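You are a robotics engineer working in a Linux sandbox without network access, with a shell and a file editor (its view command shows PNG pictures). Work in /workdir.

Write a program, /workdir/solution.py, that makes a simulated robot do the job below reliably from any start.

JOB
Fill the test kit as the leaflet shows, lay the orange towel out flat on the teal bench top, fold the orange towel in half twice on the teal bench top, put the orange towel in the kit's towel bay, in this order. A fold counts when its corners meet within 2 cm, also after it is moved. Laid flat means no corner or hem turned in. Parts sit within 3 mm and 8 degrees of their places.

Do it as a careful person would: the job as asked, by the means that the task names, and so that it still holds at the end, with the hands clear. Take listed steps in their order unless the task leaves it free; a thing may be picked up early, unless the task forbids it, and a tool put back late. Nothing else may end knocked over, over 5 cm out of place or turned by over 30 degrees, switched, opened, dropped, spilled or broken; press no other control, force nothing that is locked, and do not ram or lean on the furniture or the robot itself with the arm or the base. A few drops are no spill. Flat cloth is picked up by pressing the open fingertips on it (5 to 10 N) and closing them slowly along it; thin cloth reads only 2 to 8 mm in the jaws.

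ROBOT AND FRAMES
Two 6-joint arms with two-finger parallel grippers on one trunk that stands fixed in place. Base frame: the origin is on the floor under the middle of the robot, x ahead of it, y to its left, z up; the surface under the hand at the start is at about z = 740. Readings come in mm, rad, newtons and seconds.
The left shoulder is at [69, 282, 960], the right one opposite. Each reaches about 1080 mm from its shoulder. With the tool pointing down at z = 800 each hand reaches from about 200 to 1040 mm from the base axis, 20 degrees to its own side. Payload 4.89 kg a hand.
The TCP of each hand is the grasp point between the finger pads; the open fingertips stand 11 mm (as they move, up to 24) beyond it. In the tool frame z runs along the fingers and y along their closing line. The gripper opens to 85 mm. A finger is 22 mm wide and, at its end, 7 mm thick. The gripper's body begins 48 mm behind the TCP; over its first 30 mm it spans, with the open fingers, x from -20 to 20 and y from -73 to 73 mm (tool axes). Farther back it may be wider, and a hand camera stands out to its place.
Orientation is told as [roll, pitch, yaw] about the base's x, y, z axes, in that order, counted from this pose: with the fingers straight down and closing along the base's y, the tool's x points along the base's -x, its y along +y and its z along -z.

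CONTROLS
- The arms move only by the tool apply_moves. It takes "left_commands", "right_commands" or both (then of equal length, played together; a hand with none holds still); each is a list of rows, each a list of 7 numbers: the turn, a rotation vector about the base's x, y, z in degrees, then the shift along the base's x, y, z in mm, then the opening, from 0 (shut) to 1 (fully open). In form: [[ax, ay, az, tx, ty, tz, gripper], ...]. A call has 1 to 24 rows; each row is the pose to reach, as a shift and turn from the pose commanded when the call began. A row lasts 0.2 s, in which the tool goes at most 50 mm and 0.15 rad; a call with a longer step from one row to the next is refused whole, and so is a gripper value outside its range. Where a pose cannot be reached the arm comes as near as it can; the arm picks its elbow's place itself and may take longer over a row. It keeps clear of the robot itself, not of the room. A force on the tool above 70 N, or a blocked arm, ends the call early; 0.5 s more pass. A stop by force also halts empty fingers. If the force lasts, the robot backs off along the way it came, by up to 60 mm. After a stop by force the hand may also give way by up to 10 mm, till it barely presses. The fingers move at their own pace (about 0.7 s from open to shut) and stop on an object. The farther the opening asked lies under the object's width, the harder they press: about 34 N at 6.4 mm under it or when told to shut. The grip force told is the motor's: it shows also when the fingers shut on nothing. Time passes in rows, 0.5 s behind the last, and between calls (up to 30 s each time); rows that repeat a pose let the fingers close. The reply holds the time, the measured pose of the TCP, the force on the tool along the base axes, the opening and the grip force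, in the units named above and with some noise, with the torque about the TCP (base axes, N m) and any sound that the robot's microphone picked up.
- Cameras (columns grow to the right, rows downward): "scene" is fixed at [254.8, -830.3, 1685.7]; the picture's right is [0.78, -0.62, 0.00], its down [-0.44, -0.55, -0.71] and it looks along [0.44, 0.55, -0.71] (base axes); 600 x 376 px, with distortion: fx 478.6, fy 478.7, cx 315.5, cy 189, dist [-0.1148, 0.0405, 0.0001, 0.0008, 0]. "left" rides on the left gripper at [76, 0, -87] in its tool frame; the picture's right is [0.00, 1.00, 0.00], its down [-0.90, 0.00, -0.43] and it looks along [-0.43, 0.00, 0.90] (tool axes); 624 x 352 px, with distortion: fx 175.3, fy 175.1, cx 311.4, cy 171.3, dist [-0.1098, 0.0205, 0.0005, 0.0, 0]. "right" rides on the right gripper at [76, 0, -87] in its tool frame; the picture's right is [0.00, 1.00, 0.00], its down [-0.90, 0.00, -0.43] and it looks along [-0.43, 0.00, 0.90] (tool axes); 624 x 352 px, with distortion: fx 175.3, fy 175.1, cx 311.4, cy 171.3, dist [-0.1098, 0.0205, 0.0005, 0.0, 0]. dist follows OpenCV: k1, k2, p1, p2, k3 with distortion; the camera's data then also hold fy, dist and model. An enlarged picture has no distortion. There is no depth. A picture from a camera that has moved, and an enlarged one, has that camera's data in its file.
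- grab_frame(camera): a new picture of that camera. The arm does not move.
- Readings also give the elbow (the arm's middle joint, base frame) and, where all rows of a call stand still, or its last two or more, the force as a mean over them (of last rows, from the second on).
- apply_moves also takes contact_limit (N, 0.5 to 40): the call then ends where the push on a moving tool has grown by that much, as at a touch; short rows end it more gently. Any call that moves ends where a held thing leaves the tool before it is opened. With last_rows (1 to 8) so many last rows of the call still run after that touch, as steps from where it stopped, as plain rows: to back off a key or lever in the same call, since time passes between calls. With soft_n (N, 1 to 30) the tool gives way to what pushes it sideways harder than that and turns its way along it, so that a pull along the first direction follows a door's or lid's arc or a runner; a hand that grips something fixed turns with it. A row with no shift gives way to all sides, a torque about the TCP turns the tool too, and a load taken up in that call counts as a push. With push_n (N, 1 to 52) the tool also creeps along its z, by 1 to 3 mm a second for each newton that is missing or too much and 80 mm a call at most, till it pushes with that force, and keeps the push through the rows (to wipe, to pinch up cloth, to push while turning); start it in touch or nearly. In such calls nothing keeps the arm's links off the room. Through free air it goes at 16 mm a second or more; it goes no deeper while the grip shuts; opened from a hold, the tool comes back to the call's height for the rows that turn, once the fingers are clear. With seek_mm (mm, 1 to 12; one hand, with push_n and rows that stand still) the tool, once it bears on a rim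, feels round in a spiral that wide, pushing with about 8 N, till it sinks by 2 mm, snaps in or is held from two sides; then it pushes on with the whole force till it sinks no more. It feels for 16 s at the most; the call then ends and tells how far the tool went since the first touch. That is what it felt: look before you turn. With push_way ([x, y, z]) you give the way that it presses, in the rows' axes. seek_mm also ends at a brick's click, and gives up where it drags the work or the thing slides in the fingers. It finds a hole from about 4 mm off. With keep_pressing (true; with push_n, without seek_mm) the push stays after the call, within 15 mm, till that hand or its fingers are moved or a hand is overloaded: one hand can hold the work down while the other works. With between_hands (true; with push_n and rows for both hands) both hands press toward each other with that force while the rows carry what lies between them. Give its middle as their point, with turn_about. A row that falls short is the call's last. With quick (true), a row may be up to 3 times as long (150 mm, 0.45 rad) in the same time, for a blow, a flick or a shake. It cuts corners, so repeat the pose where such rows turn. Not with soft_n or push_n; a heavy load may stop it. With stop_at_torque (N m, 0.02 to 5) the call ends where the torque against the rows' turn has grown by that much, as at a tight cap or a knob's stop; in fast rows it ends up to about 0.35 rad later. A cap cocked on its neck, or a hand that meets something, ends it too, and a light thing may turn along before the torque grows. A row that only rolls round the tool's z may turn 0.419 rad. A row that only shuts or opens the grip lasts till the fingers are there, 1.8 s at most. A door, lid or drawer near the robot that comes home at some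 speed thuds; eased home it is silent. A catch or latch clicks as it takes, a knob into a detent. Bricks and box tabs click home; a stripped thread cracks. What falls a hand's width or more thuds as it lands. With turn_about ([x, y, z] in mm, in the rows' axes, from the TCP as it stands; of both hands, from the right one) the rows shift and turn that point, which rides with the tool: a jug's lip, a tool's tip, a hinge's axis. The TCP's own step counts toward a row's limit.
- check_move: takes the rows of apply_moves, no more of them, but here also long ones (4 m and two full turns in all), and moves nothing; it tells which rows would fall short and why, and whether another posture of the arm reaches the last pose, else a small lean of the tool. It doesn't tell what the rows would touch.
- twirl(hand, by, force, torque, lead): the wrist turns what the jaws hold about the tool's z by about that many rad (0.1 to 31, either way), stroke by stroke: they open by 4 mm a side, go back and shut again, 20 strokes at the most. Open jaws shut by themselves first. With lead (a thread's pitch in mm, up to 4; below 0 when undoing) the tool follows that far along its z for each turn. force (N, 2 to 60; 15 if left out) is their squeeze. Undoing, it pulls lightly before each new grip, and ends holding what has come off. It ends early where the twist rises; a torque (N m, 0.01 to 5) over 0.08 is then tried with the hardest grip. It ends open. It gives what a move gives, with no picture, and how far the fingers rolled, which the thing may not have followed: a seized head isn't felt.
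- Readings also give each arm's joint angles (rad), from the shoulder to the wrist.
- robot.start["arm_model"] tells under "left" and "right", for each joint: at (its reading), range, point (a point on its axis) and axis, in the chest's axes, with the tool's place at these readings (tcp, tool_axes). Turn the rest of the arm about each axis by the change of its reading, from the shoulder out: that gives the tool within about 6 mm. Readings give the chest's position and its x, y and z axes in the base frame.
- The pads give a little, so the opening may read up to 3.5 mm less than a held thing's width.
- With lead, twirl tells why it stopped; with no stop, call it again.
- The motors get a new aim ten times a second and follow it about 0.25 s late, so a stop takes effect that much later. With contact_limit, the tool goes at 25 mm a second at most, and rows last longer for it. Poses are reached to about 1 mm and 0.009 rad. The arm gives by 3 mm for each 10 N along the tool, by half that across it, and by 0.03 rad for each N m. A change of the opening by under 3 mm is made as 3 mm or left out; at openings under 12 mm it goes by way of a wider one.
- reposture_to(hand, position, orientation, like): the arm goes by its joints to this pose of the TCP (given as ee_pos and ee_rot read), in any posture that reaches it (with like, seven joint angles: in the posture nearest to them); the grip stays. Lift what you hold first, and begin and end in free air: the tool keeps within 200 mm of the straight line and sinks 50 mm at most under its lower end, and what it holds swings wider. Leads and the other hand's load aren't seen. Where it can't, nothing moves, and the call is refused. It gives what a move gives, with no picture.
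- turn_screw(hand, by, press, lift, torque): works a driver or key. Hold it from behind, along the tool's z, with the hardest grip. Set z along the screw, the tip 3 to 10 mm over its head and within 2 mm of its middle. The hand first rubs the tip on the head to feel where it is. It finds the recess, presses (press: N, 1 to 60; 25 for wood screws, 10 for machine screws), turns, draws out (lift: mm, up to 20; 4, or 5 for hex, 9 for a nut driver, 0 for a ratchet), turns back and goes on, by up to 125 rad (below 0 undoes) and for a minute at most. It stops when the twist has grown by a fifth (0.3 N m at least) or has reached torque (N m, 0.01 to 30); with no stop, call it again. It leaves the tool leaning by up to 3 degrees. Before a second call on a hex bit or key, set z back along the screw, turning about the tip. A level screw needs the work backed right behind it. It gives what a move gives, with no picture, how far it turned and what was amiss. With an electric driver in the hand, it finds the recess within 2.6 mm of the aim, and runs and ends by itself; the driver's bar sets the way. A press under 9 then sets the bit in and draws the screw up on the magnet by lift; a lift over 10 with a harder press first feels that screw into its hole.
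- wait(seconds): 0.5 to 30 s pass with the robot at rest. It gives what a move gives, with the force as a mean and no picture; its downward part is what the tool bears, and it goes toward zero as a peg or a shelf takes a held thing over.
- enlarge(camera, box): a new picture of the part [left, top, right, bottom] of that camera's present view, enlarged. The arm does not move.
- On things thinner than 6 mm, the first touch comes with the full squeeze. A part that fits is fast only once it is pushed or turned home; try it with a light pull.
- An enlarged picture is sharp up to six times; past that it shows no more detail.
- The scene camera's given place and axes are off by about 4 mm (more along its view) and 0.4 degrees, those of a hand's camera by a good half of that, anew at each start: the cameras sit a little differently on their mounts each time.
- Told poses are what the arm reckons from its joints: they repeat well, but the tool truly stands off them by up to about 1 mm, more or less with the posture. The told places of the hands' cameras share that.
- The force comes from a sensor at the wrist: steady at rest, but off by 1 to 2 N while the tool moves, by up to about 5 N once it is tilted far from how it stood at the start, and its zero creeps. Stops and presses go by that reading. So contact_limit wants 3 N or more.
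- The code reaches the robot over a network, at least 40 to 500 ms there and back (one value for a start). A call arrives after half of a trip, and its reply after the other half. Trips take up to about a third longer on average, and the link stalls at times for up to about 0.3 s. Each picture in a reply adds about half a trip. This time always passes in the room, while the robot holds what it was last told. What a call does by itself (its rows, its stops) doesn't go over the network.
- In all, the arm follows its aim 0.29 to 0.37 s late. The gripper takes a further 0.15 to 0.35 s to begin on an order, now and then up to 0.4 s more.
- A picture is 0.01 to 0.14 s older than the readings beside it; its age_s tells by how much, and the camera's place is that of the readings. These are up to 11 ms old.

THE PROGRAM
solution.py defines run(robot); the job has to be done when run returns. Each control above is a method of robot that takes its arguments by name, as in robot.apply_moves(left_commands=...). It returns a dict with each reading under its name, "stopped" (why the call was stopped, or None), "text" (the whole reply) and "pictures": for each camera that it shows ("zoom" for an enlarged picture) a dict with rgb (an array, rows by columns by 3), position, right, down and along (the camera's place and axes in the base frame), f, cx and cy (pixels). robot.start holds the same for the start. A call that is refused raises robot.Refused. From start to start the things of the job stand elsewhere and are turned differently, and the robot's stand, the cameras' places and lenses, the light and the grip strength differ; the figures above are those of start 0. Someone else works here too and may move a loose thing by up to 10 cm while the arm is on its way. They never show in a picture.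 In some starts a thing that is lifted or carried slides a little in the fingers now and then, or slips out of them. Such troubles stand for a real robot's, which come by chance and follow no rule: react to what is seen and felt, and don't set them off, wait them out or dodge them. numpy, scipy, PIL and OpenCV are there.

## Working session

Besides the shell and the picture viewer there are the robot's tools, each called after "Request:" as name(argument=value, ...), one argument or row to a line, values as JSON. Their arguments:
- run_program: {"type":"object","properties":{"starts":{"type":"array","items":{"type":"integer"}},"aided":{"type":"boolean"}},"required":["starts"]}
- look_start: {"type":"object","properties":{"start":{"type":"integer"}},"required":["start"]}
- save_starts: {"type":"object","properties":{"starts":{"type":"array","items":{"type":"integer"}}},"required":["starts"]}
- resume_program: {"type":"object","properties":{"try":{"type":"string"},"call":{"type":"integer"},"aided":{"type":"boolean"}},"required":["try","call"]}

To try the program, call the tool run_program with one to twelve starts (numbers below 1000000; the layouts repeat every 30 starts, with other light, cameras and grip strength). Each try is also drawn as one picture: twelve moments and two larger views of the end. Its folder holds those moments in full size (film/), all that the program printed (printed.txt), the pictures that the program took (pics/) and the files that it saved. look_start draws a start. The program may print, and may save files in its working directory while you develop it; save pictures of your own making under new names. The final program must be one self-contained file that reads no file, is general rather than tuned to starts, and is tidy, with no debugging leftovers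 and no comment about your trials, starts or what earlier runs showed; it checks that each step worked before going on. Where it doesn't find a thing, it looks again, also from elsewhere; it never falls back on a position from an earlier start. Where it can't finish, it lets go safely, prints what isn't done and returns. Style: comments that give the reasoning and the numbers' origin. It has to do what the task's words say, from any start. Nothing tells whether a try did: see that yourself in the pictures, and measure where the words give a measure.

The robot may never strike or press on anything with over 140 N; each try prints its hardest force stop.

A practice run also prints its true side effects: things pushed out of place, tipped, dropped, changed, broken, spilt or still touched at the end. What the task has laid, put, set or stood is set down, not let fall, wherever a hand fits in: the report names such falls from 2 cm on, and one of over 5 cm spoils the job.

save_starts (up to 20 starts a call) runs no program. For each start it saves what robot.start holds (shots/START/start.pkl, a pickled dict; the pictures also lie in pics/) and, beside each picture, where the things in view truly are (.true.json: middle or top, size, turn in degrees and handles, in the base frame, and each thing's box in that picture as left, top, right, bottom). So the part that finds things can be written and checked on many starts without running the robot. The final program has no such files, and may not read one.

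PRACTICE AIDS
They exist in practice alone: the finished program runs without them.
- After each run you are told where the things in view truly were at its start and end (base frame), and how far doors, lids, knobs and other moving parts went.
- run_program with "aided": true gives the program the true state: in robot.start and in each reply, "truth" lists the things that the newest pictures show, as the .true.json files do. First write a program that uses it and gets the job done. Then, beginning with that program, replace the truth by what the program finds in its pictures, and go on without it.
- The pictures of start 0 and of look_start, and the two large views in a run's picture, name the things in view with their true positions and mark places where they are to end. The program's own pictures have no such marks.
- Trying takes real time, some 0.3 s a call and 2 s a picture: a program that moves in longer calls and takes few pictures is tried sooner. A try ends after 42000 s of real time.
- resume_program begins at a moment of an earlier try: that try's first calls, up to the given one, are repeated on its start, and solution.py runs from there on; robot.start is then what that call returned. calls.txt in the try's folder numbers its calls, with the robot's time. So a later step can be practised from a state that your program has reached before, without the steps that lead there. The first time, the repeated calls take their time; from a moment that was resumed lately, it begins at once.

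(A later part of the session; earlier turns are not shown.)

```bash
cd /workdir; cat src/00*.py src/10*.py src/20*.py
```

```text
import cv2
import numpy as np
from scipy import ndimage
from scipy.optimize import least_squares
from scipy.spatial.transform import Rotation

HANDS = ("left", "right")
SIDES = {"left": 1.0, "right": -1.0}
BENCH = 740.0                          # height of the bench top
FULL_OPENING = 85.0
TOOL_DOWN = np.diag([-1.0, 1.0, -1.0])  # tool axes at roll = pitch = yaw = 0
UP = np.array([0.0, 0.0, 1.0])


class Unfinished(Exception):
    """A step could not be brought about; the text says which."""


def facing(yaw=0.0, pitch=0.0, roll=0.0):
    """Tool axes for angles in degrees."""
    return Rotation.from_euler("xyz", [roll, pitch, yaw], degrees=True).as_matrix() @ TOOL_DOWN


def heading(angle):
    return np.array([np.cos(np.radians(angle)), np.sin(np.radians(angle))])


def tilted(direction, angle):
    """The turn that leans an upright tool's body toward a direction."""
    return Rotation.from_rotvec(at(heading(direction + 90), 0.0) * np.radians(angle)).as_matrix()


def angle_of(vector):
    return float(np.degrees(np.arctan2(vector[1], vector[0])))


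def wrapped(angle, period=360.0):
    return (angle + period / 2) % period - period / 2


def turned(points, angle):
    c, s = heading(angle)
    return np.asarray(points, float) @ np.array([[c, s], [-s, c]])


def unit(vector):
    return vector / max(np.linalg.norm(vector), 1e-9)


def at(xy, z):
    """Ground-plan points lifted to a height."""
    xy = np.asarray(xy, float)[..., :2]
    return np.concatenate([xy, np.broadcast_to(z, xy.shape[:-1])[..., None]], -1)


def tip_length(opening):
    """How far the fingertips stand beyond the TCP: they swing on 57 mm links, 24 mm out when shut."""
    return np.sqrt(57.15 ** 2 - (opening / 2 - 5) ** 2) - 32.9


def arm_plane(hand, wrist):
    """The wrist's offset from the arm's swing axis, and the direction of the arm's plane, which passes 134 mm
    outside of the wrist. These lengths and those below are read from the robot's arm model."""
    offset = wrist - (60.0, 420.0 * SIDES[hand], 960.0)
    return offset, angle_of(offset) + SIDES[hand] * np.degrees(np.arcsin(134 / max(np.hypot(*offset[:2]), 134)))


def spare_reach(hand, position, axes=TOOL_DOWN):
    """How much farther the arm could stretch: its long links measure 813 mm together, then comes one of 100 mm
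    at right angles to the tool, then 242 mm along the tool."""
    offset, plane = arm_plane(hand, position - 242 * axes[:, 2])
    outward = at(heading(plane), 0.0)
    link = unit(np.cross(axes[:, 2], at(heading(plane + 90), 0.0)))
    offset = offset - 100 * link * np.sign(link @ outward)
    return 813 - np.hypot(offset @ outward, offset[2])


def most_yaw(hand, point):
    """The wrist turns 175 degrees from the arm's own plane."""
    return min(arm_plane(hand, at(point, 960.0))[1] + 168, 162)


class Arms:
    """Moves in absolute poses. A goal is (position, axes, opening in mm); None keeps a value."""

    def __init__(self, robot):
        self.robot = robot
        self.reply = robot.start
        self.aim = {h: (self.position(h), self.axes(h)) for h in HANDS}
        self.opening = {h: 0.0 if self.reply[h + "_grip_force"] > 5 else min(self.width(h), FULL_OPENING)
                        for h in HANDS}

    def position(self, hand):
        return np.array(self.reply[hand + "_ee_pos"], float)

    def axes(self, hand):
        return Rotation.from_euler("xyz", self.reply[hand + "_ee_rot"]).as_matrix() @ TOOL_DOWN

    def yaw(self, hand):
        return angle_of(self.aim[hand][1][:, 1]) - 90.0

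    def width(self, hand):
        return self.reply[hand + "_grip_width"]

    def force(self, hand):
        return np.array(self.reply.get(hand + "_mean force", self.reply[hand + "_force"]), float)

    def move(self, step=48.0, options=None, **goals):
        """Goes through the goals in straight lines, the hands in step. Returns why it stopped, or None."""
        goals = {h: g if isinstance(g, list) else [g] for h, g in goals.items()}
        now = {h: (*self.aim[h], self.opening[h]) for h in goals}
        paths = {h: [] for h in goals}
        for leg in zip(*goals.values()):
            ends = {h: tuple(old if new is None else new for old, new in zip(now[h], goal))
                    for h, goal in zip(goals, leg)}
            shifts = {h: np.asarray(ends[h][0], float) - now[h][0] for h in goals}
            turns = {h: Rotation.from_matrix(ends[h][1] @ now[h][1].T).as_rotvec() for h in goals}
            count = 1
            for h in goals:
                if min(abs(now[h][1][2, 2]), abs(ends[h][1][2, 2])) > 0.7:
                    # The wrist cannot pass through a half turn, so it must turn by way of yaw 0.
                    a, b = (wrapped(angle_of(pose[1][:, 1]) - 90.0) for pose in (now[h], ends[h]))
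                    if abs(b - a) > 175 and turns[h][2] * (b - a) < 0:
                        turns[h] -= 2 * np.pi * unit(turns[h])
                # A row may turn 0.15 rad, or 0.419 rad when it does nothing but roll.
                rolls = not shifts[h].any() and np.linalg.norm(np.cross(turns[h], now[h][1][:, 2])) < 1e-4
                count = max(count, int(np.ceil(np.linalg.norm(shifts[h]) / step)),
                            int(np.ceil(np.linalg.norm(turns[h]) / (0.36 if rolls else 0.145))))
            for h in goals:
                paths[h] += [(now[h][0] + shifts[h] * part,
                              Rotation.from_rotvec(turns[h] * part).as_matrix() @ now[h][1], ends[h][2])
                             for part in np.arange(1, count + 1) / count]
                now[h] = paths[h][-1]
        return self.play(paths, options or {})

    def play(self, paths, options):
        length = len(next(iter(paths.values())))
        for first in range(0, length, 24):
            commands = {}
            for h, path in paths.items():
                position, axes = self.aim[h]
                commands[h + "_commands"] = [
                    [*Rotation.from_matrix(a @ axes.T).as_rotvec(degrees=True).tolist(), *(p - position).tolist(),
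                     float(np.clip(opening / FULL_OPENING, 0, 1))] for p, a, opening in path[first:first + 24]]
            self.reply = self.robot.apply_moves(**commands, **options)
            stopped = self.reply["stopped"]
            for h, path in paths.items():
                position, axes, self.opening[h] = path[first:first + 24][-1]
                # Stops, presses and rows that fall short leave the aim where the tool is.
                miss = np.linalg.norm(self.position(h) - position)
                if stopped or "push_n" in options or miss > 3:
                    position, axes = self.position(h), self.axes(h)
                self.aim[h] = (position, axes)
                if miss > 12 and "push_n" not in options:
                    stopped = stopped or "out of reach"
            if stopped:
                return stopped
        return None

    def grip(self, **openings):
        return self.move(**{h: (None, None, opening) for h, opening in openings.items()})

    def above(self, hand, height):
        """The point at that height straight over the hand, or its own place if that is higher."""
        position = self.aim[hand][0]
        return at(position, max(height, position[2]))


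# ---------------------------------------------------------------- cameras

TEAL = np.array([78.0, 130.0, 128.0])   # the bench colour that every picture is balanced to
WIDE = [112, 0, 512, 226]               # boxes to enlarge: all of the view above the fingers,
MIDDLE = [162, 20, 462, 190]            # the stretch straight under the camera,
CLOSE = [207, 100, 417, 218]            # and the stretch under the fingers


class View:
    """One picture with its geometry. mount is the camera's error: shift (mm) and turn (rad) in its own axes."""

    def __init__(self, picture, mount, gain=1.0):
        self.rgb = np.clip(picture["rgb"] * gain, 0, 255).astype(np.uint8)
        # In a much overexposed picture the pale things all run together at the level white.
        self.white = 255 * np.min(gain)
        self.glares = self.white < 160
        self.told_place = np.array(picture["position"], float)
        self.told_axes = np.array([picture["right"], picture["down"], picture["along"]], float)
        self.focal = picture["f"]
        self.centre = np.array([picture["cx"], picture["cy"]], float)
        self.remount(mount)

    def remount(self, mount):
        self.place = self.told_place + mount[:3] @ self.told_axes
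        self.axes = Rotation.from_rotvec(mount[3:]).as_matrix() @ self.told_axes

    def pixels(self, points):
        local = (np.asarray(points, float) - self.place) @ self.axes.T
        return local[..., :2] / np.maximum(local[..., 2:], 1e-3) * self.focal + self.centre

    def rays(self, pixels):
        return at((np.asarray(pixels, float) - self.centre) / self.focal, 1.0) @ self.axes

    def on_plane(self, pixels, z):
        rays = self.rays(pixels)
        return (self.place + rays * ((z - self.place[2]) / rays[..., 2])[..., None])[..., :2]

    def shows(self, points, margin=2):
        pixels = self.pixels(points)
        return ((pixels > margin) & (pixels < np.array(self.rgb.shape[1::-1]) - 1 - margin)).all(-1)

    def sample(self, field, points):
        pixels = self.pixels(points)
        return ndimage.map_coordinates(field, [pixels[..., 1], pixels[..., 0]], order=1, mode="nearest")


class Plan:
    """A view redrawn to scale on a level plane: columns run along x, rows along y."""

    def __init__(self, view, low, high, z, grain):
        self.low, self.grain, self.z = np.asarray(low, float), grain, z
        grid = at(np.stack(np.meshgrid(np.arange(low[0], high[0], grain), np.arange(low[1], high[1], grain)), -1), z)
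        pixels = view.pixels(grid).astype(np.float32)
        self.seen = view.shows(grid, 0)
        self.rgb = cv2.remap(view.rgb, pixels[..., 0], pixels[..., 1], cv2.INTER_LINEAR)

    def point(self, cell):
        return self.low + np.asarray(cell, float) * self.grain

    def cell(self, point):
        return (np.asarray(point, float)[..., :2] - self.low) / self.grain

    def disc(self, diameter):
        size = int(diameter / self.grain) | 1
        return cv2.getStructuringElement(cv2.MORPH_ELLIPSE, (size, size))

    def sample(self, field, points):
        cells = self.cell(points)
        return ndimage.map_coordinates(field, [cells[..., 1], cells[..., 0]], order=1, mode="nearest")


# Hue (OpenCV's 0..180), least saturation and least brightness. Measured hues: red 1, orange 11, brass 21,
# yellow 28, green 69, teal 90, blue 110; the limits lie about half way between neighbours.
COLOURS = {"red": (-8, 4, 100, 35), "orange": (3, 16, 95, 35), "brass": (17, 24, 75, 60),
           "yellow": (25, 37, 100, 100), "brass or yellow": (15, 40, 25, 60),
           "green": (52, 75, 85, 30), "teal": (76, 104, 58, 25), "blue": (102, 125, 100, 30)}


def coloured(rgb, name):
    low, high, saturation, brightness = COLOURS[name]
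    h, s, v = cv2.split(cv2.cvtColor(rgb, cv2.COLOR_RGB2HSV))
    return (((h.astype(int) - low) % 180 <= high - low) & (s >= saturation) & (v >= brightness)).astype(np.uint8)


def warmth(rgb):
    """Red minus blue: high on brass, yellow and orange, about zero on grey, negative on the bench."""
    return rgb[..., 0].astype(np.float32) - rgb[..., 2]


def whiteness(rgb):
    return rgb.min(-1).astype(np.float32)


def circle(radius, count=48):
    return radius * heading(np.arange(count) * 360.0 / count).T


def rim_pixels(view, field, centre, radius, z, span):
    """Where the field rises most steeply, going outward across an expected circle."""
    radii = radius + np.linspace(-span, span, 41)
    points = at(centre + circle(1.0)[:, None] * radii[:, None], z)
    points = points[view.shows(points).all(1)]
    slope = ndimage.gaussian_filter1d(view.sample(field, points), max(1.0, 8.0 / span), axis=1, order=1)
    return view.pixels(points[np.arange(len(points)), slope.argmax(1)])


def fit_circle(view, field, centre, radius, z, spans, keep=None):
    """Centre of a level circle of known size, and the share of its rim that agrees."""
    share = 0.0
    for span in spans:
        points = view.on_plane(rim_pixels(view, field, centre, radius, z, span), z)
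        if keep is not None:
            points = points[keep(points - centre)]
        if len(points) < 12:
            return centre, 0.0
        fit = least_squares(lambda c: np.linalg.norm(points - c, axis=1) - radius, centre, loss="cauchy", f_scale=0.4)
        centre, share = fit.x, float(np.mean(np.abs(fit.fun) < 0.8))
    return centre, share


class Eyes:
    """The hand cameras, each with its own colour balance and mount error."""

    def __init__(self, robot):
        self.robot = robot
        self.mount = {h: np.zeros(6) for h in HANDS}
        self.gain = {h: np.ones(3) for h in HANDS}

    def look(self, hand, box):
        picture = self.robot.enlarge(camera=hand, box=box)["pictures"]["zoom"]
        bench = picture["rgb"][coloured(picture["rgb"], "teal") > 0]
        if len(bench) > 0.25 * picture["rgb"][..., 0].size:
            colour = np.median(bench[::7], axis=0)
            # Where the bench's green and blue are clipped, only its red tells the exposure.
            self.gain[hand] = TEAL / colour if colour.max() < 225 else np.full(3, TEAL[0] / colour[0])
        return View(picture, self.mount[hand], self.gain[hand])cat: 'src/00*.py': No such file or directory
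```

```bash
cd /workdir; cat src/30*.py
```

```text
# ---------------------------------------------------------------- the kit and its parts

# Heights were felt with the arm, sizes measured in calibrated pictures. The case's frame has its origin in
# the green pocket, with x toward the towel bay.
FOAM = BENCH + 24
POCKET_FLOOR = BENCH + 12
BAY_FLOOR = BENCH + 4
CASE_OUTLINE = ((-93, -108), (235, 108))
FOAM_OUTLINE = ((-88, -103), (39, 103))
BAY_MIDDLE, BAY_SIZE = np.array([135.0, 0.0]), np.array([190.0, 206.0])

# kind: height, outer radius, width where it is gripped
PARTS = {"red": (30, 26, 52), "green": (30, 26, 52), "blue": (30, 26, 52),
         "large": (32, 16, 22.5), "medium": (32, 13.5, 18.9), "small": (32, 11, 15.1),
         "coupling": (36, 10, 19.5)}
GAUGES = ("red", "green", "blue")
ADAPTERS = ("large", "medium", "small")

# In the leaflet's order: kind, place in the case, radius of the pocket.
POCKETS = [("red", (0, -68), 26.6), ("green", (0, 0), 26.6), ("blue", (0, 68), 26.6),
           ("large", (-65, -82), 16.7), ("medium", (-65, -15), 14.2), ("small", (-65, 52), 11.75),
           ("coupling", (-65, -48), 9.75), ("coupling", (-65, 18), 9.75), ("coupling", (-65, 84), 9.75)]

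DIAL_RADIUS, DIAL_HEIGHT = 21.7, 29.0
NEEDLE_ANGLE = 135.0     # of the resting needle when the dial reads upright from the front of the case
HEXAGON_ANGLE = 90.0     # the leaflet shows the adapters' corners pointing along the row


def within(local, outline, margin=0.0):
    return ((local > np.array(outline[0]) - margin) & (local < np.array(outline[1]) + margin)).all(-1)


class Case:
    def __init__(self, origin, yaw):
        self.origin, self.yaw = np.asarray(origin, float), float(yaw)

    def point(self, local):
        return self.origin + turned(local, self.yaw)

    def local(self, point):
        return turned(point - self.origin, -self.yaw)

    def covers(self, point, margin=0.0):
        return bool(within(self.local(point), CASE_OUTLINE, margin))

    def floor(self, point):
        """The height that a thing dropped there comes to rest on."""
        return FOAM if within(self.local(point), FOAM_OUTLINE) else BAY_FLOOR if self.covers(point) else BENCH

    def walls(self):
        """The rim and the foam's step, as rows of (x, y, radius)."""
        (x0, y0), (x1, y1) = CASE_OUTLINE
        points = [(x, y) for x in np.arange(x0, x1, 8) for y in (y0, y1)]
        points += [(x, y) for x in (x0, FOAM_OUTLINE[1][0], x1) for y in np.arange(y0, y1, 8)]
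        return at(self.point(points), 3.0)


def find_case(view):
    """Matches the case's drawing (pale foam with dark pockets, bench all round it) to a view from high up."""
    plan = Plan(view, view.place[:2] - (380, 620), view.place[:2] + (480, 620), FOAM, 3.0)
    hsv = cv2.cvtColor(plan.rgb, cv2.COLOR_RGB2HSV)
    foam = ((hsv[..., 1] < 45) & (hsv[..., 2] > 105) & (hsv[..., 2] < 200)).astype(np.float32)
    teal = np.where(plan.seen, coloured(plan.rgb, "teal"), 0.5).astype(np.float32)
    offsets = np.stack(np.meshgrid(np.arange(-60, 100), np.arange(-80, 80)), -1) * plan.grain

    def contrast(field, plus, minus):
        kernel = (plus / plus.sum() - minus / minus.sum()).astype(np.float32)
        return cv2.filter2D(field, -1, kernel, anchor=(60, 80), borderType=cv2.BORDER_REPLICATE)

    def match(yaw):
        local = turned(offsets, -yaw)
        holes = np.any([np.linalg.norm(local - place, axis=-1) < radius for _, place, radius in POCKETS], axis=0)
        block = within(local, FOAM_OUTLINE)
        walls = within(local, FOAM_OUTLINE, 7) & ~block
        box = within(local, CASE_OUTLINE)
        score = (contrast(foam, block & ~holes, holes | walls)
                 + contrast(teal, within(local, CASE_OUTLINE, 24) & ~box, box))
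        _, best, _, cell = cv2.minMaxLoc(score)
        return best, yaw, cell

    rough = max(match(yaw) for yaw in range(-28, 29, 7))[1]
    score, yaw, cell = max(match(rough + change) for change in (-3, -1.5, 0, 1.5, 3))
    return Case(plan.point(cell), yaw) if score > 0.9 else None


def pocket_rims(view, case, numbers, span):
    field = whiteness(view.rgb)
    return [(n, rim_pixels(view, field, case.point(POCKETS[n][1]), POCKETS[n][2], FOAM, span)) for n in numbers]


def rim_errors(view, case, rims):
    errors = [np.linalg.norm(view.on_plane(pixels, FOAM) - case.point(POCKETS[n][1]), axis=1) - POCKETS[n][2]
              for n, pixels in rims]
    # Blur makes all dark holes look smaller alike.
    pooled = np.concatenate(errors)
    shrink = np.clip(pooled, -1.5, 1.0).mean() if len(pooled) else 0.0
    return [e - shrink for e in errors]


def refine_case(view, case, empty, spans=(6, 2.5)):
    """Fits the case to the rims of its empty pockets; also gives the share of each rim that agrees."""
    for span in spans:
        rims = pocket_rims(view, case, empty, span)
        before = case.yaw

        def errors(q):
            # With one pocket left the yaw is not observable, so it is held lightly where it was.
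            return np.concatenate(rim_errors(view, Case(q[:2], q[2]), rims) + [[0.3 * (q[2] - before)]])

        q = np.array([*case.origin, case.yaw])
        for scale in (span / 3, 0.4):
            q = least_squares(errors, q, loss="cauchy", f_scale=scale).x
        case = Case(q[:2], q[2])
    return case, {n: np.sum(np.abs(e) < 0.8) / 48 for n, e in zip(empty, rim_errors(view, case, rims))}


def fit_mount(views, case):
    """The camera's mount error that makes all views of the empty pockets agree, and the case's place.

    The pockets leave only 0.75 mm a side while the mount is off by several mm. Views from opposite wrist
    angles separate the mount's shift from the case's place, and the pockets' spacing fixes the height.
    """
    everything = range(len(POCKETS))
    rims = [pocket_rims(view, refine_case(view, case, everything, (7, 3))[0], everything, 2.0) for view in views]
    spread = np.array([3, 3, 3, 0.005, 0.005, 0.005])

    def errors(q):
        found = [0.3 * q[:6]]
        for view, seen in zip(views, rims):
            view.remount(q[:6] * spread)
            # A far view has coarser pixels and counts for less.
            found += [e * 200 / (view.place[2] - FOAM) for e in rim_errors(view, Case(q[6:8], q[8]), seen)]
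        return np.concatenate(found)

    fit = least_squares(errors, [0] * 6 + [*case.origin, case.yaw], loss="soft_l1", f_scale=0.4)
    errors(fit.x)
    return fit.x[:6] * spread, Case(fit.x[6:8], fit.x[8]), float(np.median(np.abs(fit.fun)))


class Part:
    """A part resting at the height base. Upright (tilt 0), turn is its needle's or hexagon's angle, if known;
    lying (tilt 90), turn is the direction of its top end. Tilt 180 is upside down; None is on or against something."""

    def __init__(self, kind, place, base=BENCH, turn=None, tilt=0):
        self.kind, self.place, self.base, self.turn, self.tilt = kind, np.asarray(place, float), base, turn, tilt
        self.height, self.radius, self.width = PARTS[kind]
        self.measured = False


def alike(kind):
    """The kinds that are told from this one for sure only from close by."""
    return ADAPTERS if kind in ADAPTERS else (kind,)


def paint(view, plan, kind):
    """Where the plan shows that kind's colour."""
    if kind in GAUGES:
        return coloured(plan.rgb, kind)
    return coloured(plan.rgb, "brass or yellow" if view.glares else "brass" if kind in ADAPTERS else "yellow")


def silhouette(view, plan, solids):
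    """What convex solids, each given by rings of points, hide of the plan."""
    mask = np.zeros(plan.seen.shape, np.uint8)
    for solid in solids:
        cells = plan.cell(view.on_plane(view.pixels(np.vstack(solid)), plan.z))
        cv2.fillConvexPoly(mask, cv2.convexHull(np.round(cells * 16).astype(np.int32)), 1, shift=4)
    return mask


def adapter_outline(view, part, turn, plan):
    """An adapter is a hexagon 12 mm high under a slightly tapering stub."""
    hexagon = part.place + turned(circle(part.radius, 6), turn)
    stub = [at(part.place + circle(part.width / 2 + grow, 20), part.base + z) for grow, z in ((0.3, 12), (-0.5, 32))]
    return silhouette(view, plan, [[at(hexagon, part.base), at(hexagon, part.base + 12)], stub])


def unexplained(view, plan, seated):
    """The plan without the parts that sit in their pockets."""
    solids = [[at(p.place + circle(p.radius + 3, 20), FOAM), at(p.place + circle(p.width / 2 + 3, 20), p.base + p.height)]
              for p in seated]
    return plan.seen & (1 - silhouette(view, plan, solids))


def filled(mask):
    return ndimage.binary_fill_holes(mask).astype(np.uint8)


def spot_parts(view, low, high, case, seated=()):
    """The parts in a stretch of the view, each to within a few mm, and each taken for upright."""
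    plan = Plan(view, low, high, BENCH + 30, 1.0)
    free = unexplained(view, plan, seated)
    teal, orange = (warmth(plan.rgb) < -15).astype(np.uint8), coloured(plan.rgb, "orange")
    parts = []

    def rested(kind, spot, height):
        base = case.floor(spot)
        return Part(kind, view.on_plane(view.pixels(at(spot, plan.z)), base + height), base)

    def patches(mask, narrowest, least, most, ring):
        mask = filled(cv2.morphologyEx(mask & free, cv2.MORPH_CLOSE, plan.disc(3)))
        _, _, stats, centres = cv2.connectedComponentsWithStats(
            cv2.morphologyEx(mask, cv2.MORPH_OPEN, plan.disc(narrowest)))
        for spot, area in zip(plan.point(centres[1:]), stats[1:, cv2.CC_STAT_AREA]):
            # The leaflet's drawings and the towel's highlights have the same colours, but no bench round them.
            bench, cloth = (plan.sample(field, spot + circle(ring)).mean() for field in (teal, orange))
            if least < area < most and (case.covers(spot) or bench > 0.25 and cloth < (0.2 if view.glares else 0.6)):
                yield spot, area

    white = ((whiteness(plan.rgb) > min(165, 0.88 * view.white)) & free).astype(np.float32)
    distance = np.linalg.norm(np.mgrid[-27:28, -27:28], axis=0)
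    face, rim = distance < 19, (distance > 23) & (distance < 26)
    dial = cv2.filter2D(white, -1, (face / face.sum() - rim / rim.sum()).astype(np.float32))
    for _ in range(8):
        _, score, _, cell = cv2.minMaxLoc(dial)
        if score < 0.45:
            break
        cv2.circle(dial, cell, 40, 0, -1)
        spot = plan.point(cell)
        tint = [np.median(plan.sample(plan.rgb[..., c].astype(float), spot + circle(24.5))) for c in range(3)]
        # In glare the foam between the coloured pockets is as white as a dial.
        if np.ptp(tint) > 18 and max(tint) - np.median(tint) > 10 and not (view.glares and case.covers(spot)):
            parts.append(rested(GAUGES[int(np.argmax(tint))], spot, 30))
    # A fallen gauge shows no dial, only its colour; so does the floor of its empty pocket.
    for kind, place, _ in POCKETS[:len(GAUGES)]:
        if all(p.kind != kind for p in parts):
            parts += [rested(kind, spot, 30) for spot, _ in patches(paint(view, plan, kind), 17, 800, 4200, 52)
                      if np.linalg.norm(spot - case.point(place)) > 16]

    # In glare only a cap's flank keeps its colour.
    caps = patches(paint(view, plan, "coupling"), 5 if view.glares else 9, 130, 1700, 26)
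    parts += [rested("coupling", spot, 28) for spot, _ in caps]
    for spot, area in patches(paint(view, plan, "small"), 9, 130, 1700, 26):
        # Blur thins the mask by about a tenth of its area.
        parts.append(min((rested(kind, spot, 13) for kind in ADAPTERS),
                         key=lambda p: abs(0.9 * adapter_outline(view, p, 0, plan).sum() - area)))
    return parts


def shows_part(view, part):
    """Whether there is such a part's top where it should be."""
    top = part.base + part.height
    if part.kind in GAUGES:
        found = view.sample(whiteness(view.rgb), at(part.place + circle(10), top)) > min(150, 0.85 * view.white)
    else:
        found = view.sample(warmth(view.rgb), at(part.place + circle(0.38 * part.width), top)) > 12
    return found.mean() > 0.35


def top_view(part, offsets):
    """Which offsets from the part's middle show its colour from straight above, and which show pale metal or dial."""
    if part.tilt != 90:
        distance = np.linalg.norm(offsets, axis=-1)
        eye = 0 if part.tilt or part.kind == "coupling" else DIAL_RADIUS if part.kind in GAUGES else part.width / 4
        return (distance >= eye) & (distance < part.radius * (0.91 if part.kind in ADAPTERS else 1)), distance < eye
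    along, across = np.moveaxis(turned(offsets, -part.turn), -1, 0)
    body = (np.abs(along) < part.height / 2) & (np.abs(across) < np.where(along < -4, part.radius, part.width / 2))
    steel = body & (along < 0) & (part.kind == "coupling")
    return body & ~steel, steel


def examine_part(view, rough, seated):
    """How a part near the given one stands or lies, in a view from straight above; None if there is none."""
    plan = Plan(view, rough.place - 64, rough.place + 64, rough.base + max(rough.radius, 15), 0.8)
    free = unexplained(view, plan, seated)
    level = whiteness(plan.rgb)
    pale = (np.ptp(plan.rgb, axis=-1) < 0.25 * plan.rgb.max(-1)) & (level > np.median(level) + 22) & free
    offsets = np.stack(np.meshgrid(*[np.arange(-46, 47) * plan.grain] * 2), -1)
    near = cv2.circle(np.zeros_like(free), tuple(plan.cell(rough.place).astype(int).tolist()), 34, 1, -1)
    best, found = 0.55, None
    for kind in alike(rough.kind):
        fields = (paint(view, plan, kind) & free).astype(np.float32), pale.astype(np.float32)
        poses = [(None, 0)] + [(turn, 90) for turn in range(-180, 180, 6)]
        # A coupling on its head hides its colour, and in glare it would pass for an adapter on its head.
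        poses += [(None, 180)] * (kind in GAUGES or kind in ADAPTERS and not view.glares)
        for turn, tilt in poses:
            part = Part(kind, rough.place, rough.base, turn, tilt)
            colour, metal = top_view(part, offsets)
            body = (colour | metal).astype(np.uint8)
            fringe = cv2.dilate(body, plan.disc(7)) - body
            # The share of the body that has the right colours, less the share of its fringe that has them too.
            score = sum(cv2.filter2D(field, -1, (wanted / body.sum() - weight * fringe / fringe.sum()).astype(np.float32))
                        for field, wanted, weight in zip(fields, (colour, metal), (1.0, 0.5)))
            _, score, _, cell = cv2.minMaxLoc(score, near)
            if score > best:
                best, found, part.place = score, part, plan.point(cell)
    if found is None:
        patch = cv2.morphologyEx(filled(paint(view, plan, rough.kind) & free), cv2.MORPH_OPEN, plan.disc(9))
        for contour in cv2.findContours(patch, cv2.RETR_EXTERNAL, cv2.CHAIN_APPROX_SIMPLE)[0]:
            cell, radius = cv2.minEnclosingCircle(contour)
            if np.linalg.norm(plan.point(cell) - rough.place) < 30 and 0.6 < radius * plan.grain / rough.radius < 2.4:
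                found = Part(rough.kind, plan.point(cell), rough.base, tilt=None)
    return found


def needle_angle(view, place, z):
    redness = view.rgb[..., 0] - view.rgb[..., 1:].mean(-1)
    spokes = at(place + circle(1.0, 180)[:, None] * np.arange(4, 15)[:, None], z)
    tint = ndimage.gaussian_filter1d(view.sample(redness, spokes).mean(1), 1.5, mode="wrap")
    return 2.0 * tint.argmax() if tint.max() - np.median(tint) > 5 else None


def measure_part(view, rough):
    """A part's exact place, size and turn from a close view; None unless it stands there upright."""
    top = rough.base + rough.height
    if rough.kind in GAUGES:
        z = rough.base + DIAL_HEIGHT
        place, share = fit_circle(view, -whiteness(view.rgb), rough.place, DIAL_RADIUS, z, (4, 2))
        return Part(rough.kind, place, rough.base, needle_angle(view, place, z)) if share > 0.6 else None
    if rough.kind == "coupling":
        # Only on the side away from the camera does the cap's top edge stand against the background.
        away = unit(rough.place - view.place[:2])
        place, share = fit_circle(view, -warmth(view.rgb), rough.place, 9.4, top, (6, 2.5),
                                  keep=lambda offsets: offsets @ away > -1)
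        return Part("coupling", place, rough.base) if share > 0.6 else None

    plan = Plan(view, rough.place - 40, rough.place + 40, top, 0.4)
    brass = (warmth(plan.rgb) > (8 if view.glares else 22)).astype(np.uint8)
    brass = cv2.morphologyEx(brass, cv2.MORPH_OPEN, plan.disc(1.2))
    count, _, stats, centres = cv2.connectedComponentsWithStats(filled(brass) - brass)
    bores = [(plan.point(centres[n]), np.sqrt(stats[n, cv2.CC_STAT_AREA] / np.pi) * plan.grain)
             for n in range(1, count)]
    bores = [(place, radius) for place, radius in bores if 2 < radius < 7 and np.linalg.norm(place - rough.place) < 12]
    if not bores:
        return None
    place = min(bores, key=lambda bore: np.linalg.norm(bore[0] - rough.place))[0]
    # Other warm things beside it would spoil the match, so only the largest outline's surroundings count.
    near = cv2.dilate(adapter_outline(view, Part("large", place, rough.base), 0, plan), plan.disc(7))
    brass = filled(brass) & near & (1 - coloured(plan.rgb, "orange"))

    def overlap(kind, turn):
        outline = adapter_outline(view, Part(kind, place, rough.base), turn, plan)
        return (outline & brass).sum() / (outline | brass).sum(), kind, turn

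    share, kind, turn = max(overlap(kind, turn) for kind in ADAPTERS for turn in range(0, 60, 10))
    share, kind, turn = max(overlap(kind, turn + change) for change in range(-8, 9, 2))
    return Part(kind, place, rough.base, turn) if share > 0.75 else None
```

```bash
cd /workdir; cat src/40*.py src/90*.py
```

```text
# ---------------------------------------------------------------- filling the kit

OVERLAP = 13.0     # parts are held by this much of their top, so the fingers stay above the case's rim
CAMERA_ARM = 76.0  # the camera rides this far behind the TCP
# Places to search from. From the first the camera takes in most of what the right hand can reach.
LOOKOUTS = [(540, -250, 1130), (450, -420, 1130), (650, -330, 1180), (540, -50, 1130)]


def finger_room(place, yaw, opening, obstacles):
    """Least gap between the two fingers (22 mm wide, 7 thick) and the obstacles, given as rows of (x, y, radius)."""
    obstacles = np.reshape(obstacles, (-1, 3))
    along, across = np.abs(turned(obstacles[:, :2] - place, -yaw)).T
    gaps = np.hypot(np.maximum(along - 11, 0), np.maximum(np.abs(across - opening / 2 - 3.5) - 3.5, 0))
    return (gaps - obstacles[:, 2]).min(initial=99.0)


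class Kit:
    """The right hand fills the case, pocket by pocket."""

    def __init__(self, arms, eyes):
        self.arms, self.eyes = arms, eyes
        self.case = None
        self.loose, self.misses = [], []     # parts seen on the bench, and those that did not bear a closer look
        self.empty = list(range(len(POCKETS)))

    def go(self, *goals, **settings):
        return self.arms.move(right=list(goals), **settings)

    def look(self, box):
        return self.eyes.look("right", box)

    def rise_to(self, position, opening=FULL_OPENING):
        """Up first where the hand is low, so that it never sweeps over the parts or into the leaflet."""
        position = np.array(position, float)
        while spare_reach("right", position) < 10:
            position -= (8, 8, 0)
        self.go((self.arms.above("right", 880), None, None), (position, facing(), opening))

    def belonging(self, number):
        kind, place, _ = POCKETS[number]
        return Part(kind, self.case.point(place), POCKET_FLOOR)

    def seated(self):
        return [self.belonging(n) for n in range(len(POCKETS)) if n not in self.empty]

    # ------------------------------------------------------------ finding things

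    def locate_case(self, opening=FULL_OPENING):
        overhead = [at(self.case.point((CAMERA_ARM + 10, 0)), 1000)] if self.case else []
        for lookout in overhead + LOOKOUTS:
            self.rise_to(lookout, opening)
            view = self.look(WIDE)
            case = find_case(view)
            if case is None:
                continue
            self.case = refine_case(view, case, self.empty)[0] if len(self.empty) > 2 else case
            if len(self.empty) <= 2:
                # Too few rims are left to go by, so the outer dials stand in for them.
                red, blue = (measure_part(view, self.belonging(n)) for n in (0, 2))
                if red and blue:
                    self.case = Case((red.place + blue.place) / 2, angle_of(blue.place - red.place) - 90)
            return view
        raise Unfinished("the kit's case is not to be seen")

    def calibrate(self):
        for _ in range(3):
            views = [self.locate_case()]
            middle = at(self.case.point((-28, 0)), FOAM + 110)
            self.go((middle, facing(-60), None))
            for yaw in (-90, 90):
                self.go((None, facing(yaw), None))
                views.append(self.look([152, 50, 472, 230]))
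            mount, case, error = fit_mount(views, self.case)
            # The views disagree when the case was moved between them.
            if error < 0.35 and np.abs(mount[:3]).max() < 9:
                self.eyes.mount["right"], self.case = mount, case
                return
        raise Unfinished("the views of the case do not agree")

    def on_bench(self, view, low, high):
        return [p for p in spot_parts(view, low, high, self.case, self.seated())
                if p.base == BENCH and spare_reach("right", at(p.place, BENCH + 105)) > -10]

    def candidates(self, kind):
        return [p for p in self.loose if (p.kind == kind or p.kind in alike(kind) and not p.measured)
                and not any(p.kind in alike(q.kind) and np.linalg.norm(p.place - q.place) < 15 for q in self.misses)]

    def survey(self, kind):
        """Lists the loose parts, looking from several places until one of that kind shows."""
        for again in (False, True):
            if again:
                self.clear_case()
                self.misses = []
            for offset in ((150, 290), (230, 180), (120, 460), (150, 0), (40, 290)):
                self.rise_to(at(self.case.origin + offset, 1130))
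                view = self.look([142, 0, 482, 202] if offset == (150, 290) else WIDE)
                self.loose = self.on_bench(view, view.place[:2] - (220, 480), view.place[:2] + (320, 480))
                if self.candidates(kind):
                    return
        raise Unfinished(f"no {kind} part is to be seen on the bench")

    def approach(self, kind):
        """Hovers over a loose part of that kind and measures it there, since it may have been moved.
        None if what is there is something else, or had to be stood up first."""
        if not self.candidates(kind):
            self.survey(kind)
        rough = min(self.candidates(kind), key=lambda p: (p.kind != kind, np.linalg.norm(p.place - self.case.origin)))
        self.go((self.arms.above("right", BENCH + 100), None, None),
                (at(rough.place, BENCH + 105), facing(np.clip(self.arms.yaw("right"), -50, 50)), rough.width + 12))
        view = self.look(CLOSE)
        near = self.on_bench(view, rough.place - 130, rough.place + 130)
        found = min((p for p in near if p.kind in alike(kind)), key=lambda p: np.linalg.norm(p.place - rough.place),
                    default=None)
        if found is None:
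            self.loose, self.misses = [], self.misses + [rough]
            return None
        self.loose.remove(rough)
        self.loose += [p for p in near if all(np.linalg.norm(p.place - q.place) > 15 for q in self.loose)]
        if np.linalg.norm(found.place - rough.place) > 25:
            return None
        self.loose = [p for p in self.loose if np.linalg.norm(p.place - found.place) > 12]
        part = measure_part(view, found)
        if part is None:
            self.misses.append(found)
            self.stand_up(found)
            return None
        part.measured = True
        self.loose.append(part)
        return part if part.kind == kind else None

    # ------------------------------------------------------------ taking and placing

    def obstacles(self, part, walls=True):
        others = [(*p.place, p.radius) for p in self.loose + self.seated() if np.linalg.norm(p.place - part.place) > 12]
        return others + (self.case.walls().tolist() if walls else [])

    def choose_yaws(self, part, number):
        """Wrist angles for taking the part and for setting it in, such that it ends turned as the leaflet shows."""
        obstacles, seated = self.obstacles(part), [(*p.place, p.width / 2) for p in self.seated()]
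        pocket = self.belonging(number).place
        yaws = np.arange(-120, 121, 2.0)
        taking = np.array([min(finger_room(part.place, y, part.width + 12, obstacles), 8) for y in yaws])
        setting = np.array([min(finger_room(pocket, y, part.width + 7, seated), 5) for y in yaws])
        # Room for the fingers comes first, then the part's turn, then the least turning of the wrist. Beside
        # the leaflet, the gripper's wide side and the camera are kept from pointing at it.
        far = part.place[0] - self.case.origin[0] > 220
        cost = (np.abs(yaws - self.arms.yaw("right")) + 2 * far * np.maximum(np.abs(yaws) - 50, 0) - 150 * taking)
        cost = cost[:, None] - 150 * setting + np.abs(yaws - yaws[:, None]) + 0.3 * np.abs(yaws)
        if part.turn is not None:
            goal, period = (NEEDLE_ANGLE, 360) if part.kind in GAUGES else (HEXAGON_ANGLE, 60)
            miss = np.abs(wrapped(part.turn + yaws - yaws[:, None] - goal - self.case.yaw, period))
            cost = cost + np.minimum(100 * np.maximum(miss - 1, 0), 900)
        take, put = np.unravel_index(cost.argmin(), cost.shape)
        return yaws[take], yaws[put]

    def take(self, part, yaw):
        """Grips the part and returns the TCP's height over its foot, or None if it was not gripped."""
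        hold = part.height - OVERLAP + tip_length(part.width)
        over = at(part.place, part.base + hold + OVERLAP + 9)
        legs = [(None, facing(yaw), None)] if abs(yaw - self.arms.yaw("right")) > 20 else []
        self.go(*legs, (over, facing(yaw), part.width + 12))
        blocked = self.go((at(part.place, part.base + hold), None, None), options={"contact_limit": 5})
        if not blocked:
            self.arms.grip(right=0)
            if abs(self.arms.width("right") - part.width) < 2.5:
                return hold
        self.release(part.width + 14, part.base + 105)
        return None

    def holding(self, width):
        return self.arms.width("right") > width - 4

    def aim_at_pocket(self, part, number, yaw, hold):
        """Carries the part to the case and measures the pocket's place there; False if the part is lost."""
        # The seated parts stand up to 48 mm over the bench, and a part may slide down a little in the fingers.
        height = BENCH + 56 + hold
        for _ in range(3):
            # Stopping short of the pocket keeps the part out of the camera's line to it.
            post = self.belonging(number).place + heading(yaw) * (POCKETS[number][2] + part.radius + 12)
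            self.go((self.arms.above("right", height), None, None), (at(post, height), facing(yaw), None), step=36)
            if not self.holding(part.width):
                return False
            view = self.look([187, 50, 437, 236])
            case, shares = refine_case(view, self.case, self.empty)
            if shares[number] > 0.6:
                self.case = case
                return True
            self.locate_case(opening=None)
        # Something covers the pocket; the hand has to be free to clear it.
        if self.holding(part.width):
            self.set_aside(part.width, self.clear_spot(opening=None)[0], 0.0, hold)
        return False

    def insert(self, part, number, hold):
        """Lowers the held part into its pocket and lets go; True if it is then seen to sit there."""
        def proud():
            return self.arms.position("right")[2] - hold - POCKET_FLOOR

        pocket = self.belonging(number).place
        self.go((at(pocket, self.arms.aim["right"][0][2]), None, None), (at(pocket, FOAM + hold + 9), None, None))
        if self.holding(part.width):
            # The arm stops up to a millimetre off its aim, more than the pocket allows; the way down makes up for it.
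            miss = (self.arms.aim["right"][0] - self.arms.position("right"))[:2]
            stopped = self.go((at(pocket + miss, POCKET_FLOOR + hold - 3), None, None), step=4,
                              options={"contact_limit": 4})
            # Mostly the part has only grazed the wall. Feeling round drags the light case, so it comes last.
            for options, enough in (({"push_n": 6}, 3), ({"push_n": 6, "seek_mm": 4}, 8)):
                if stopped and proud() > enough and self.holding(part.width):
                    self.go(*[(None, None, None)] * 4, options=options)
        place = self.arms.position("right")[:2]
        self.release(part.width + 7, POCKET_FLOOR + 100)
        # The camera looks at a slant, so a part left on the foam shows its top 6 mm off its place.
        seen = measure_part(self.look(CLOSE), Part(part.kind, place, POCKET_FLOOR))
        return seen is not None and np.linalg.norm(seen.place - place) < 3.5

    def release(self, opening, height):
        self.arms.grip(right=min(opening, FULL_OPENING))
        self.go((self.arms.above("right", height), None, None))

    # ------------------------------------------------------------ parts that have fallen

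    def clear_spot(self, opening=FULL_OPENING):
        """A place and a heading with bare bench all along it, where the tool can lean over both ways."""
        self.rise_to(at(self.case.origin + (110, 270), 1100), opening)
        plan = Plan(self.look(WIDE), self.case.origin + (-140, 0), self.case.origin + (280, 600), BENCH, 3.0)
        bare = ndimage.distance_transform_edt(coloured(plan.rgb, "teal") & plan.seen) * plan.grain

        def merit(spot, way):
            line = spot + np.arange(-150, 131, 10)[:, None] * heading(way)
            reach = min(spare_reach("right", at(spot, BENCH + 90), tilted(way, lean) @ TOOL_DOWN) for lean in (50, -40))
            return (min(plan.sample(bare, line).min(), 40) + min(plan.sample(bare, spot[None])[0], 55)
                    + min(reach - 20, 0) - 0.02 * np.linalg.norm(spot - self.case.origin - (50, 280)))

        spots = [self.case.origin + (x, y) for x in range(-20, 170, 15) for y in range(190, 400, 15)]
        return max(((spot, way) for spot in spots for way in (90, 60, 115, -90, -60, -115)), key=lambda c: merit(*c))

    def examine(self, rough):
        """From straight above, a part's place does not depend on the height that it has come to rest at."""
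        for _ in range(2):
            self.go((self.arms.above("right", BENCH + 110), None, None),
                    (at(rough.place + CAMERA_ARM * heading(-90), BENCH + 130), facing(-90), 40))
            view = self.look(MIDDLE)
            part = examine_part(view, rough, self.seated())
            if part is None:
                return None
            part.base = self.case.floor(part.place)
            if np.linalg.norm(part.place - rough.place) < 15:
                break
            rough = part
        if part.tilt != 0 or part.base != BENCH:
            self.loose = self.on_bench(view, part.place - 110, part.place + 110)
        return part

    def set_aside(self, width, spot, yaw, height):
        """Sets what is held down on the bench, which it touches when the TCP is about that high over it."""
        self.go((self.arms.above("right", BENCH + height + 65), None, None),
                (at(spot, BENCH + height + 65), facing(yaw), None), step=30)
        if self.holding(width):
            self.go((at(spot, BENCH + height + 26), None, None))
            self.go((at(spot, BENCH + height - 24), None, None), step=4, options={"contact_limit": 3})
        self.release(width + 12, BENCH + 110)

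    def feel_top(self, part):
        """The height of the part's top, felt with the shut fingers; None if they meet nothing."""
        self.go((at(part.place, BENCH + 125), None, 0))
        touched = self.go((at(part.place, part.base + 10 + tip_length(0)), None, None), step=5, options={"contact_limit": 3})
        top = self.arms.position("right")[2] - tip_length(0)
        self.go((self.arms.above("right", BENCH + 125), None, None))
        return top if touched else None

    def fetch(self, part, spot, way, failed):
        """Takes a part from above, as it lies, to the spot, with its top end toward way. False if it was not
        gripped; failed gathers the wrist angles at which that happened."""
        # The fingertips go down to this level, and the part then hangs about so far under them.
        level, hang, across = part.base + 4, 4, 2 * part.radius
        if part.tilt is None:
            top = self.feel_top(part)
            if top is None:
                return False
            level, hang, across = max(top - OVERLAP, level), 27, np.hypot(across, part.height)
        grips = [(yaw, across, 0) for yaw in range(-90, 91, 10)]
        if part.tilt == 90:
            grips = [(wrapped(part.turn + 90 * k), part.height if k % 2 else across, k % 2) for k in range(4)]
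        # The walls stand only 4 mm over the foam.
        obstacles = self.obstacles(part, walls=level < FOAM + 4)

        def merit(yaw, width, by_its_ends):
            return (min(finger_room(part.place, yaw, width + 11, obstacles), 4) - 3 * by_its_ends - abs(yaw) / 200
                    - 9 * sum(abs(wrapped(yaw - other, 180)) < 25 for other in failed))

        yaw, width, _ = max((grip for grip in grips if abs(grip[0]) <= 125), key=lambda grip: merit(*grip))
        low = level + tip_length(width)
        self.go((at(part.place, BENCH + 125), facing(yaw), width + 11),
                (at(part.place, low + max(2 * part.radius, part.height) + 5), None, None))
        self.go((at(part.place, low), None, None), step=5, options={"contact_limit": 4})
        self.arms.grip(right=0)
        if not self.holding(min(part.width, part.height)):
            self.release(width + 11, BENCH + 110)
            failed.append(yaw)
            return False
        if part.tilt == 90:
            yaw = np.clip(wrapped(yaw + way - part.turn, 180 if part.kind in GAUGES else 360), -125, 125)
        self.set_aside(self.arms.width("right"), spot, yaw, hang + tip_length(width))
        return True

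    def quarter_turn(self, part, way):
        """Grips the part with the tool leaning 50 degrees toward way and sets it down leaning 40 degrees back,
        so that the end that pointed toward way ends on top. The camera is on the low side at the lesser lean."""
        def pose(point, height, lean, opening=None):
            axes = tilted(way, lean) @ facing(way)
            return at(point, BENCH + height) + axes[:, 2] * (depth - tip_length(part.width)), axes, opening

        # At that lean a pad's corner stands 9 mm lower than its middle. Small parts are taken 21 mm from their foot.
        depth, ahead = (8, 0) if part.kind in GAUGES else (0, 21 - part.height / 2)
        before, after = max(0.87 * part.radius, 10), part.height / 2 + ahead
        if part.kind in GAUGES or part.tilt == 180:
            before, after = (part.radius, part.height / 2)[::1 if part.tilt == 90 else -1]
        point, opening = part.place + ahead * heading(way) * (part.tilt == 90), 2 * part.radius + 12
        self.go((self.arms.above("right", BENCH + 120), facing(way), None), pose(point, 90, 50, opening),
                pose(point, before + 30, 50))
        self.go(pose(point, before, 50), step=5, options={"contact_limit": 4})
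        self.arms.grip(right=0)
        if self.holding(part.width):
            # Turning about the grip, the part's foot sweeps down by up to 30 mm.
            self.go(pose(point, 48, 50), pose(point, 48, -40), pose(point, after + 12, -40), step=25)
            self.go(pose(point, after - 8, -40), step=3, options={"contact_limit": 3})
        self.arms.grip(right=opening)
        self.go((self.arms.above("right", BENCH + 115), None, None), step=25)
        self.go((at(point, BENCH + 130), facing(way), None))

    def stand_up(self, part):
        """Makes a part that has toppled, or is astray in the case, stand upright on the bench."""
        spot, failed = None, []
        for _ in range(8):
            part = self.examine(part)
            if part is None or part.tilt == 0 and part.base == BENCH:
                break
            if spot is None:
                spot, way = self.clear_spot()
            # Which face of a gauge on its rim is the dial does not show; going on the same way brings it up in time.
            askew = wrapped(part.turn - way, 180 if part.kind in GAUGES else 360) if part.tilt == 90 else 0
            if part.tilt and np.linalg.norm(part.place - spot) < 30 and abs(askew) < 12:
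                self.quarter_turn(part, way + askew)
            elif self.fetch(part, spot, way, failed):
                part, failed = Part(part.kind, spot), []
        if part is None or spot is not None:
            self.loose = []
        if part is not None and spot is not None:
            self.misses = []

    def clear_case(self):
        """Checks the pockets that should be full, and takes out whatever lies loose in the case."""
        for _ in range(3):
            view = self.locate_case()
            self.empty = [n for n in range(len(POCKETS)) if n in self.empty or not shows_part(view, self.belonging(n))]
            strays = [p for p in spot_parts(view, self.case.origin - 150, self.case.origin + (280, 150), self.case,
                                            self.seated()) if p.base != BENCH]
            if not strays:
                return
            self.stand_up(strays[0])

    def fill(self):
        self.calibrate()
        for _ in range(4 * len(POCKETS)):
            number = self.empty[0]
            part = self.approach(POCKETS[number][0])
            if part is None:
                continue
            take_yaw, put_yaw = self.choose_yaws(part, number)
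            hold = self.take(part, take_yaw)
            if hold is None:
                self.stand_up(part)
                continue
            self.loose.remove(part)
            seated = self.aim_at_pocket(part, number, put_yaw, hold) and self.insert(part, number, hold)
            if seated:
                self.empty.remove(number)
            if not seated or not self.empty:
                self.clear_case()
                self.loose = []
            if not self.empty:
                return
        raise Unfinished("the kit is not full")


def let_go_safely(arms):
    """Lowers whatever a hand still holds until it touches, lets go, and lifts the hands clear."""
    for hand in HANDS:
        if arms.opening[hand] == 0 and arms.width(hand) > 0.5:
            arms.move(step=10, options={"contact_limit": 4}, **{hand: (at(arms.position(hand), TIPS_DOWN + 10), None, None)})
            arms.grip(**{hand: min(arms.width(hand) + 25, FULL_OPENING)})
        arms.move(**{hand: (arms.above(hand, 950), None, None)})


def run(robot):
    arms, eyes = Arms(robot), Eyes(robot)
    kit = Kit(arms, eyes)
    try:
        # Out of the right hand's way, and out of its pictures.
        arms.move(left=(np.array([480.0, 470.0, 1080.0]), facing(), None))
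        kit.fill()
        Towel(arms, eyes, kit).put_away()
        print("Done: the kit is full, and the towel lies folded in its bay.")
    except (Unfinished, robot.Refused) as trouble:
        missing = ", ".join(POCKETS[number][0] for number in kit.empty)
        print(f"Not done: {trouble}.", f"Pockets still empty: {missing}." if missing else "The kit is full.",
              "The towel is not stowed.")
        let_go_safely(arms)
```

```bash
cd /workdir; cat dev/t31.py; cat dev/pk.py; cat dev/sub.py; cat dev/build.py; ls runs | tail -30; df -h /workdir | tail -1
```

```text
"""exposure benchmark: survey + approach pictures made brighter/darker.  args: factors"""
import sys; sys.path.insert(0,'/workdir/dev')
from t14 import *
from multiprocessing import Pool
def fake(s,k):
    p=dict(loadpic(s['file'])); b=p['rgb'][coloured(p['rgb'],'teal')>0]; c=np.median(b[::7],axis=0)
    if k is not None: p['rgb']=np.clip(p['rgb']*(TEAL/c)*k,0,255).astype(np.uint8)
    class R:
        def enlarge(s,**k): return {'pictures':{'zoom':p}}
    e=Eyes(R()); e.mount['right']=s['mount']; return e.look('right',None)
kind=lambda t:[w for w in t['name'].split() if w!='test'][0]
def parts(s): return [t for t in s['truth'] if t['name'].split()[-1] in('gauge','adapter','coupling') and t['foot_top_z'][0]==740 and t['tilt']<5]
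def job(a):
    run,k=a; S=shots(run); case=truecase(S); r=dict(n=0,miss=[],false=[],m=0,bad=[],err=[],turn=[])
    s=[s for s in S if s['tag']=='survey'][0]; v=fake(s,k)
    P=[p for p in spot_parts(v,v.place[:2]-(220,480),v.place[:2]+(320,480),case) if p.base==740]; T=parts(s)
    r['n']=len(T); r['miss']=[kind(t) for t in T if not any(np.linalg.norm(p.place-t['centre'][:2])<12 and kind(t) in alike(p.kind) for p in P)]
    r['false']=[p.kind for p in P if not any(np.linalg.norm(p.place-t['centre'][:2])<12 and kind(t) in alike(p.kind) for t in T)]
    for n,s in enumerate(S):
        if s['tag']!='approach': continue
        v=fake(s,k); tcp=(v.place+v.axes[2]*160)[:2]
        for t in parts(s):
            c=np.array(t['centre'][:2],float)
            if np.linalg.norm(c-tcp)>25: continue
            r['m']+=1
            near=[p for p in spot_parts(v,c-130,c+130,case) if p.kind in alike(kind(t)) and np.linalg.norm(p.place-c)<25]
            q=near and measure_part(v,min(near,key=lambda p:np.linalg.norm(p.place-c)))
            if not q or q.kind!=kind(t) or np.linalg.norm(q.place-c)>2.2: r['bad'].append(f"{run[-3:]}p{n}{kind(t)[:3]}"+('?' if not near else '-' if not q else '!'))
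            else:
                r['err'].append(np.linalg.norm(q.place-c))
                if q.kind in ADAPTERS: r['turn'].append(wrapped(q.turn-t['yaw']+180,60))
    return r
if __name__=='__main__':
    runs=sorted(glob.glob('runs/029_*')+glob.glob('runs/030_*'))
    calm=[r for r in runs if r[-3:] in('123','124','136','139','150','156','168','160')]
    with Pool(2) as pool:
      for a in sys.argv[1:]:
        k=None if a=='real' else float(a[1:])*np.array({'w':(1.12,1,.9),'n':(1,1,1),'c':(.9,1,1.1)}[a[0]])
        R=pool.map(job,[(r,k) for r in (runs if k is None else calm)]); cat=lambda f:sum((r[f] for r in R),[])
        from collections import Counter
        print(a,'survey',sum(r['n'] for r in R),'miss',dict(Counter(cat('miss'))),'false',dict(Counter(cat('false'))),'close',sum(r['m'] for r in R),'bad',len(cat('bad')),cat('bad')[:7],'err %.2f turn %.1f/%.0f'%(np.mean(cat('err')),np.std(cat('turn')),np.abs(cat('turn')).max(initial=0)),flush=True)
import sys; sys.path.insert(0,'/workdir/dev')
from seq import *
ims=[]
for a in sys.argv[2:]:
    run,ps=a.split(':'); S=shots(run)
    for p in ps.split(','):
        im=cv2.imread(S[int(p)]['file']); cv2.putText(im,run.split('start')[-1]+' p'+p+' '+S[int(p)]['tag'],(4,16),0,0.55,(0,255,255),1); ims.append(im)
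mont(ims,'/workdir/out/a.png',int(sys.argv[1]),480,320)
def sub(p,*pairs):
    s=open(p).read()
    for a,b in pairs:
        assert s.count(a)==1,(p,a,s.count(a)); s=s.replace(a,b)
    open(p,'w').write(s)
import glob,sys
src=''.join(open(f).read() for f in sorted(glob.glob('/workdir/src/*.py')))
open('/workdir/dev/lib.py','w').write(src)
for f in sys.argv[1:]: src+='\n\n'+open(f).read()
open('/workdir/solution.py','w').write(src)
compile(src,'solution.py','exec')
027_start128
027_start129
027_start130
027_start131
027_start135
028_start122
029_start122
029_start123
029_start124
029_start132
029_start133
029_start135
029_start136
029_start137
029_start139
029_start143
029_start147
029_start161
030_start150
030_start151
030_start155
030_start156
030_start157
030_start158
030_start159
030_start160
030_start164
030_start168
030_start170
030_start171
/dev/vda        252G  2.3G   79G   3% /
```

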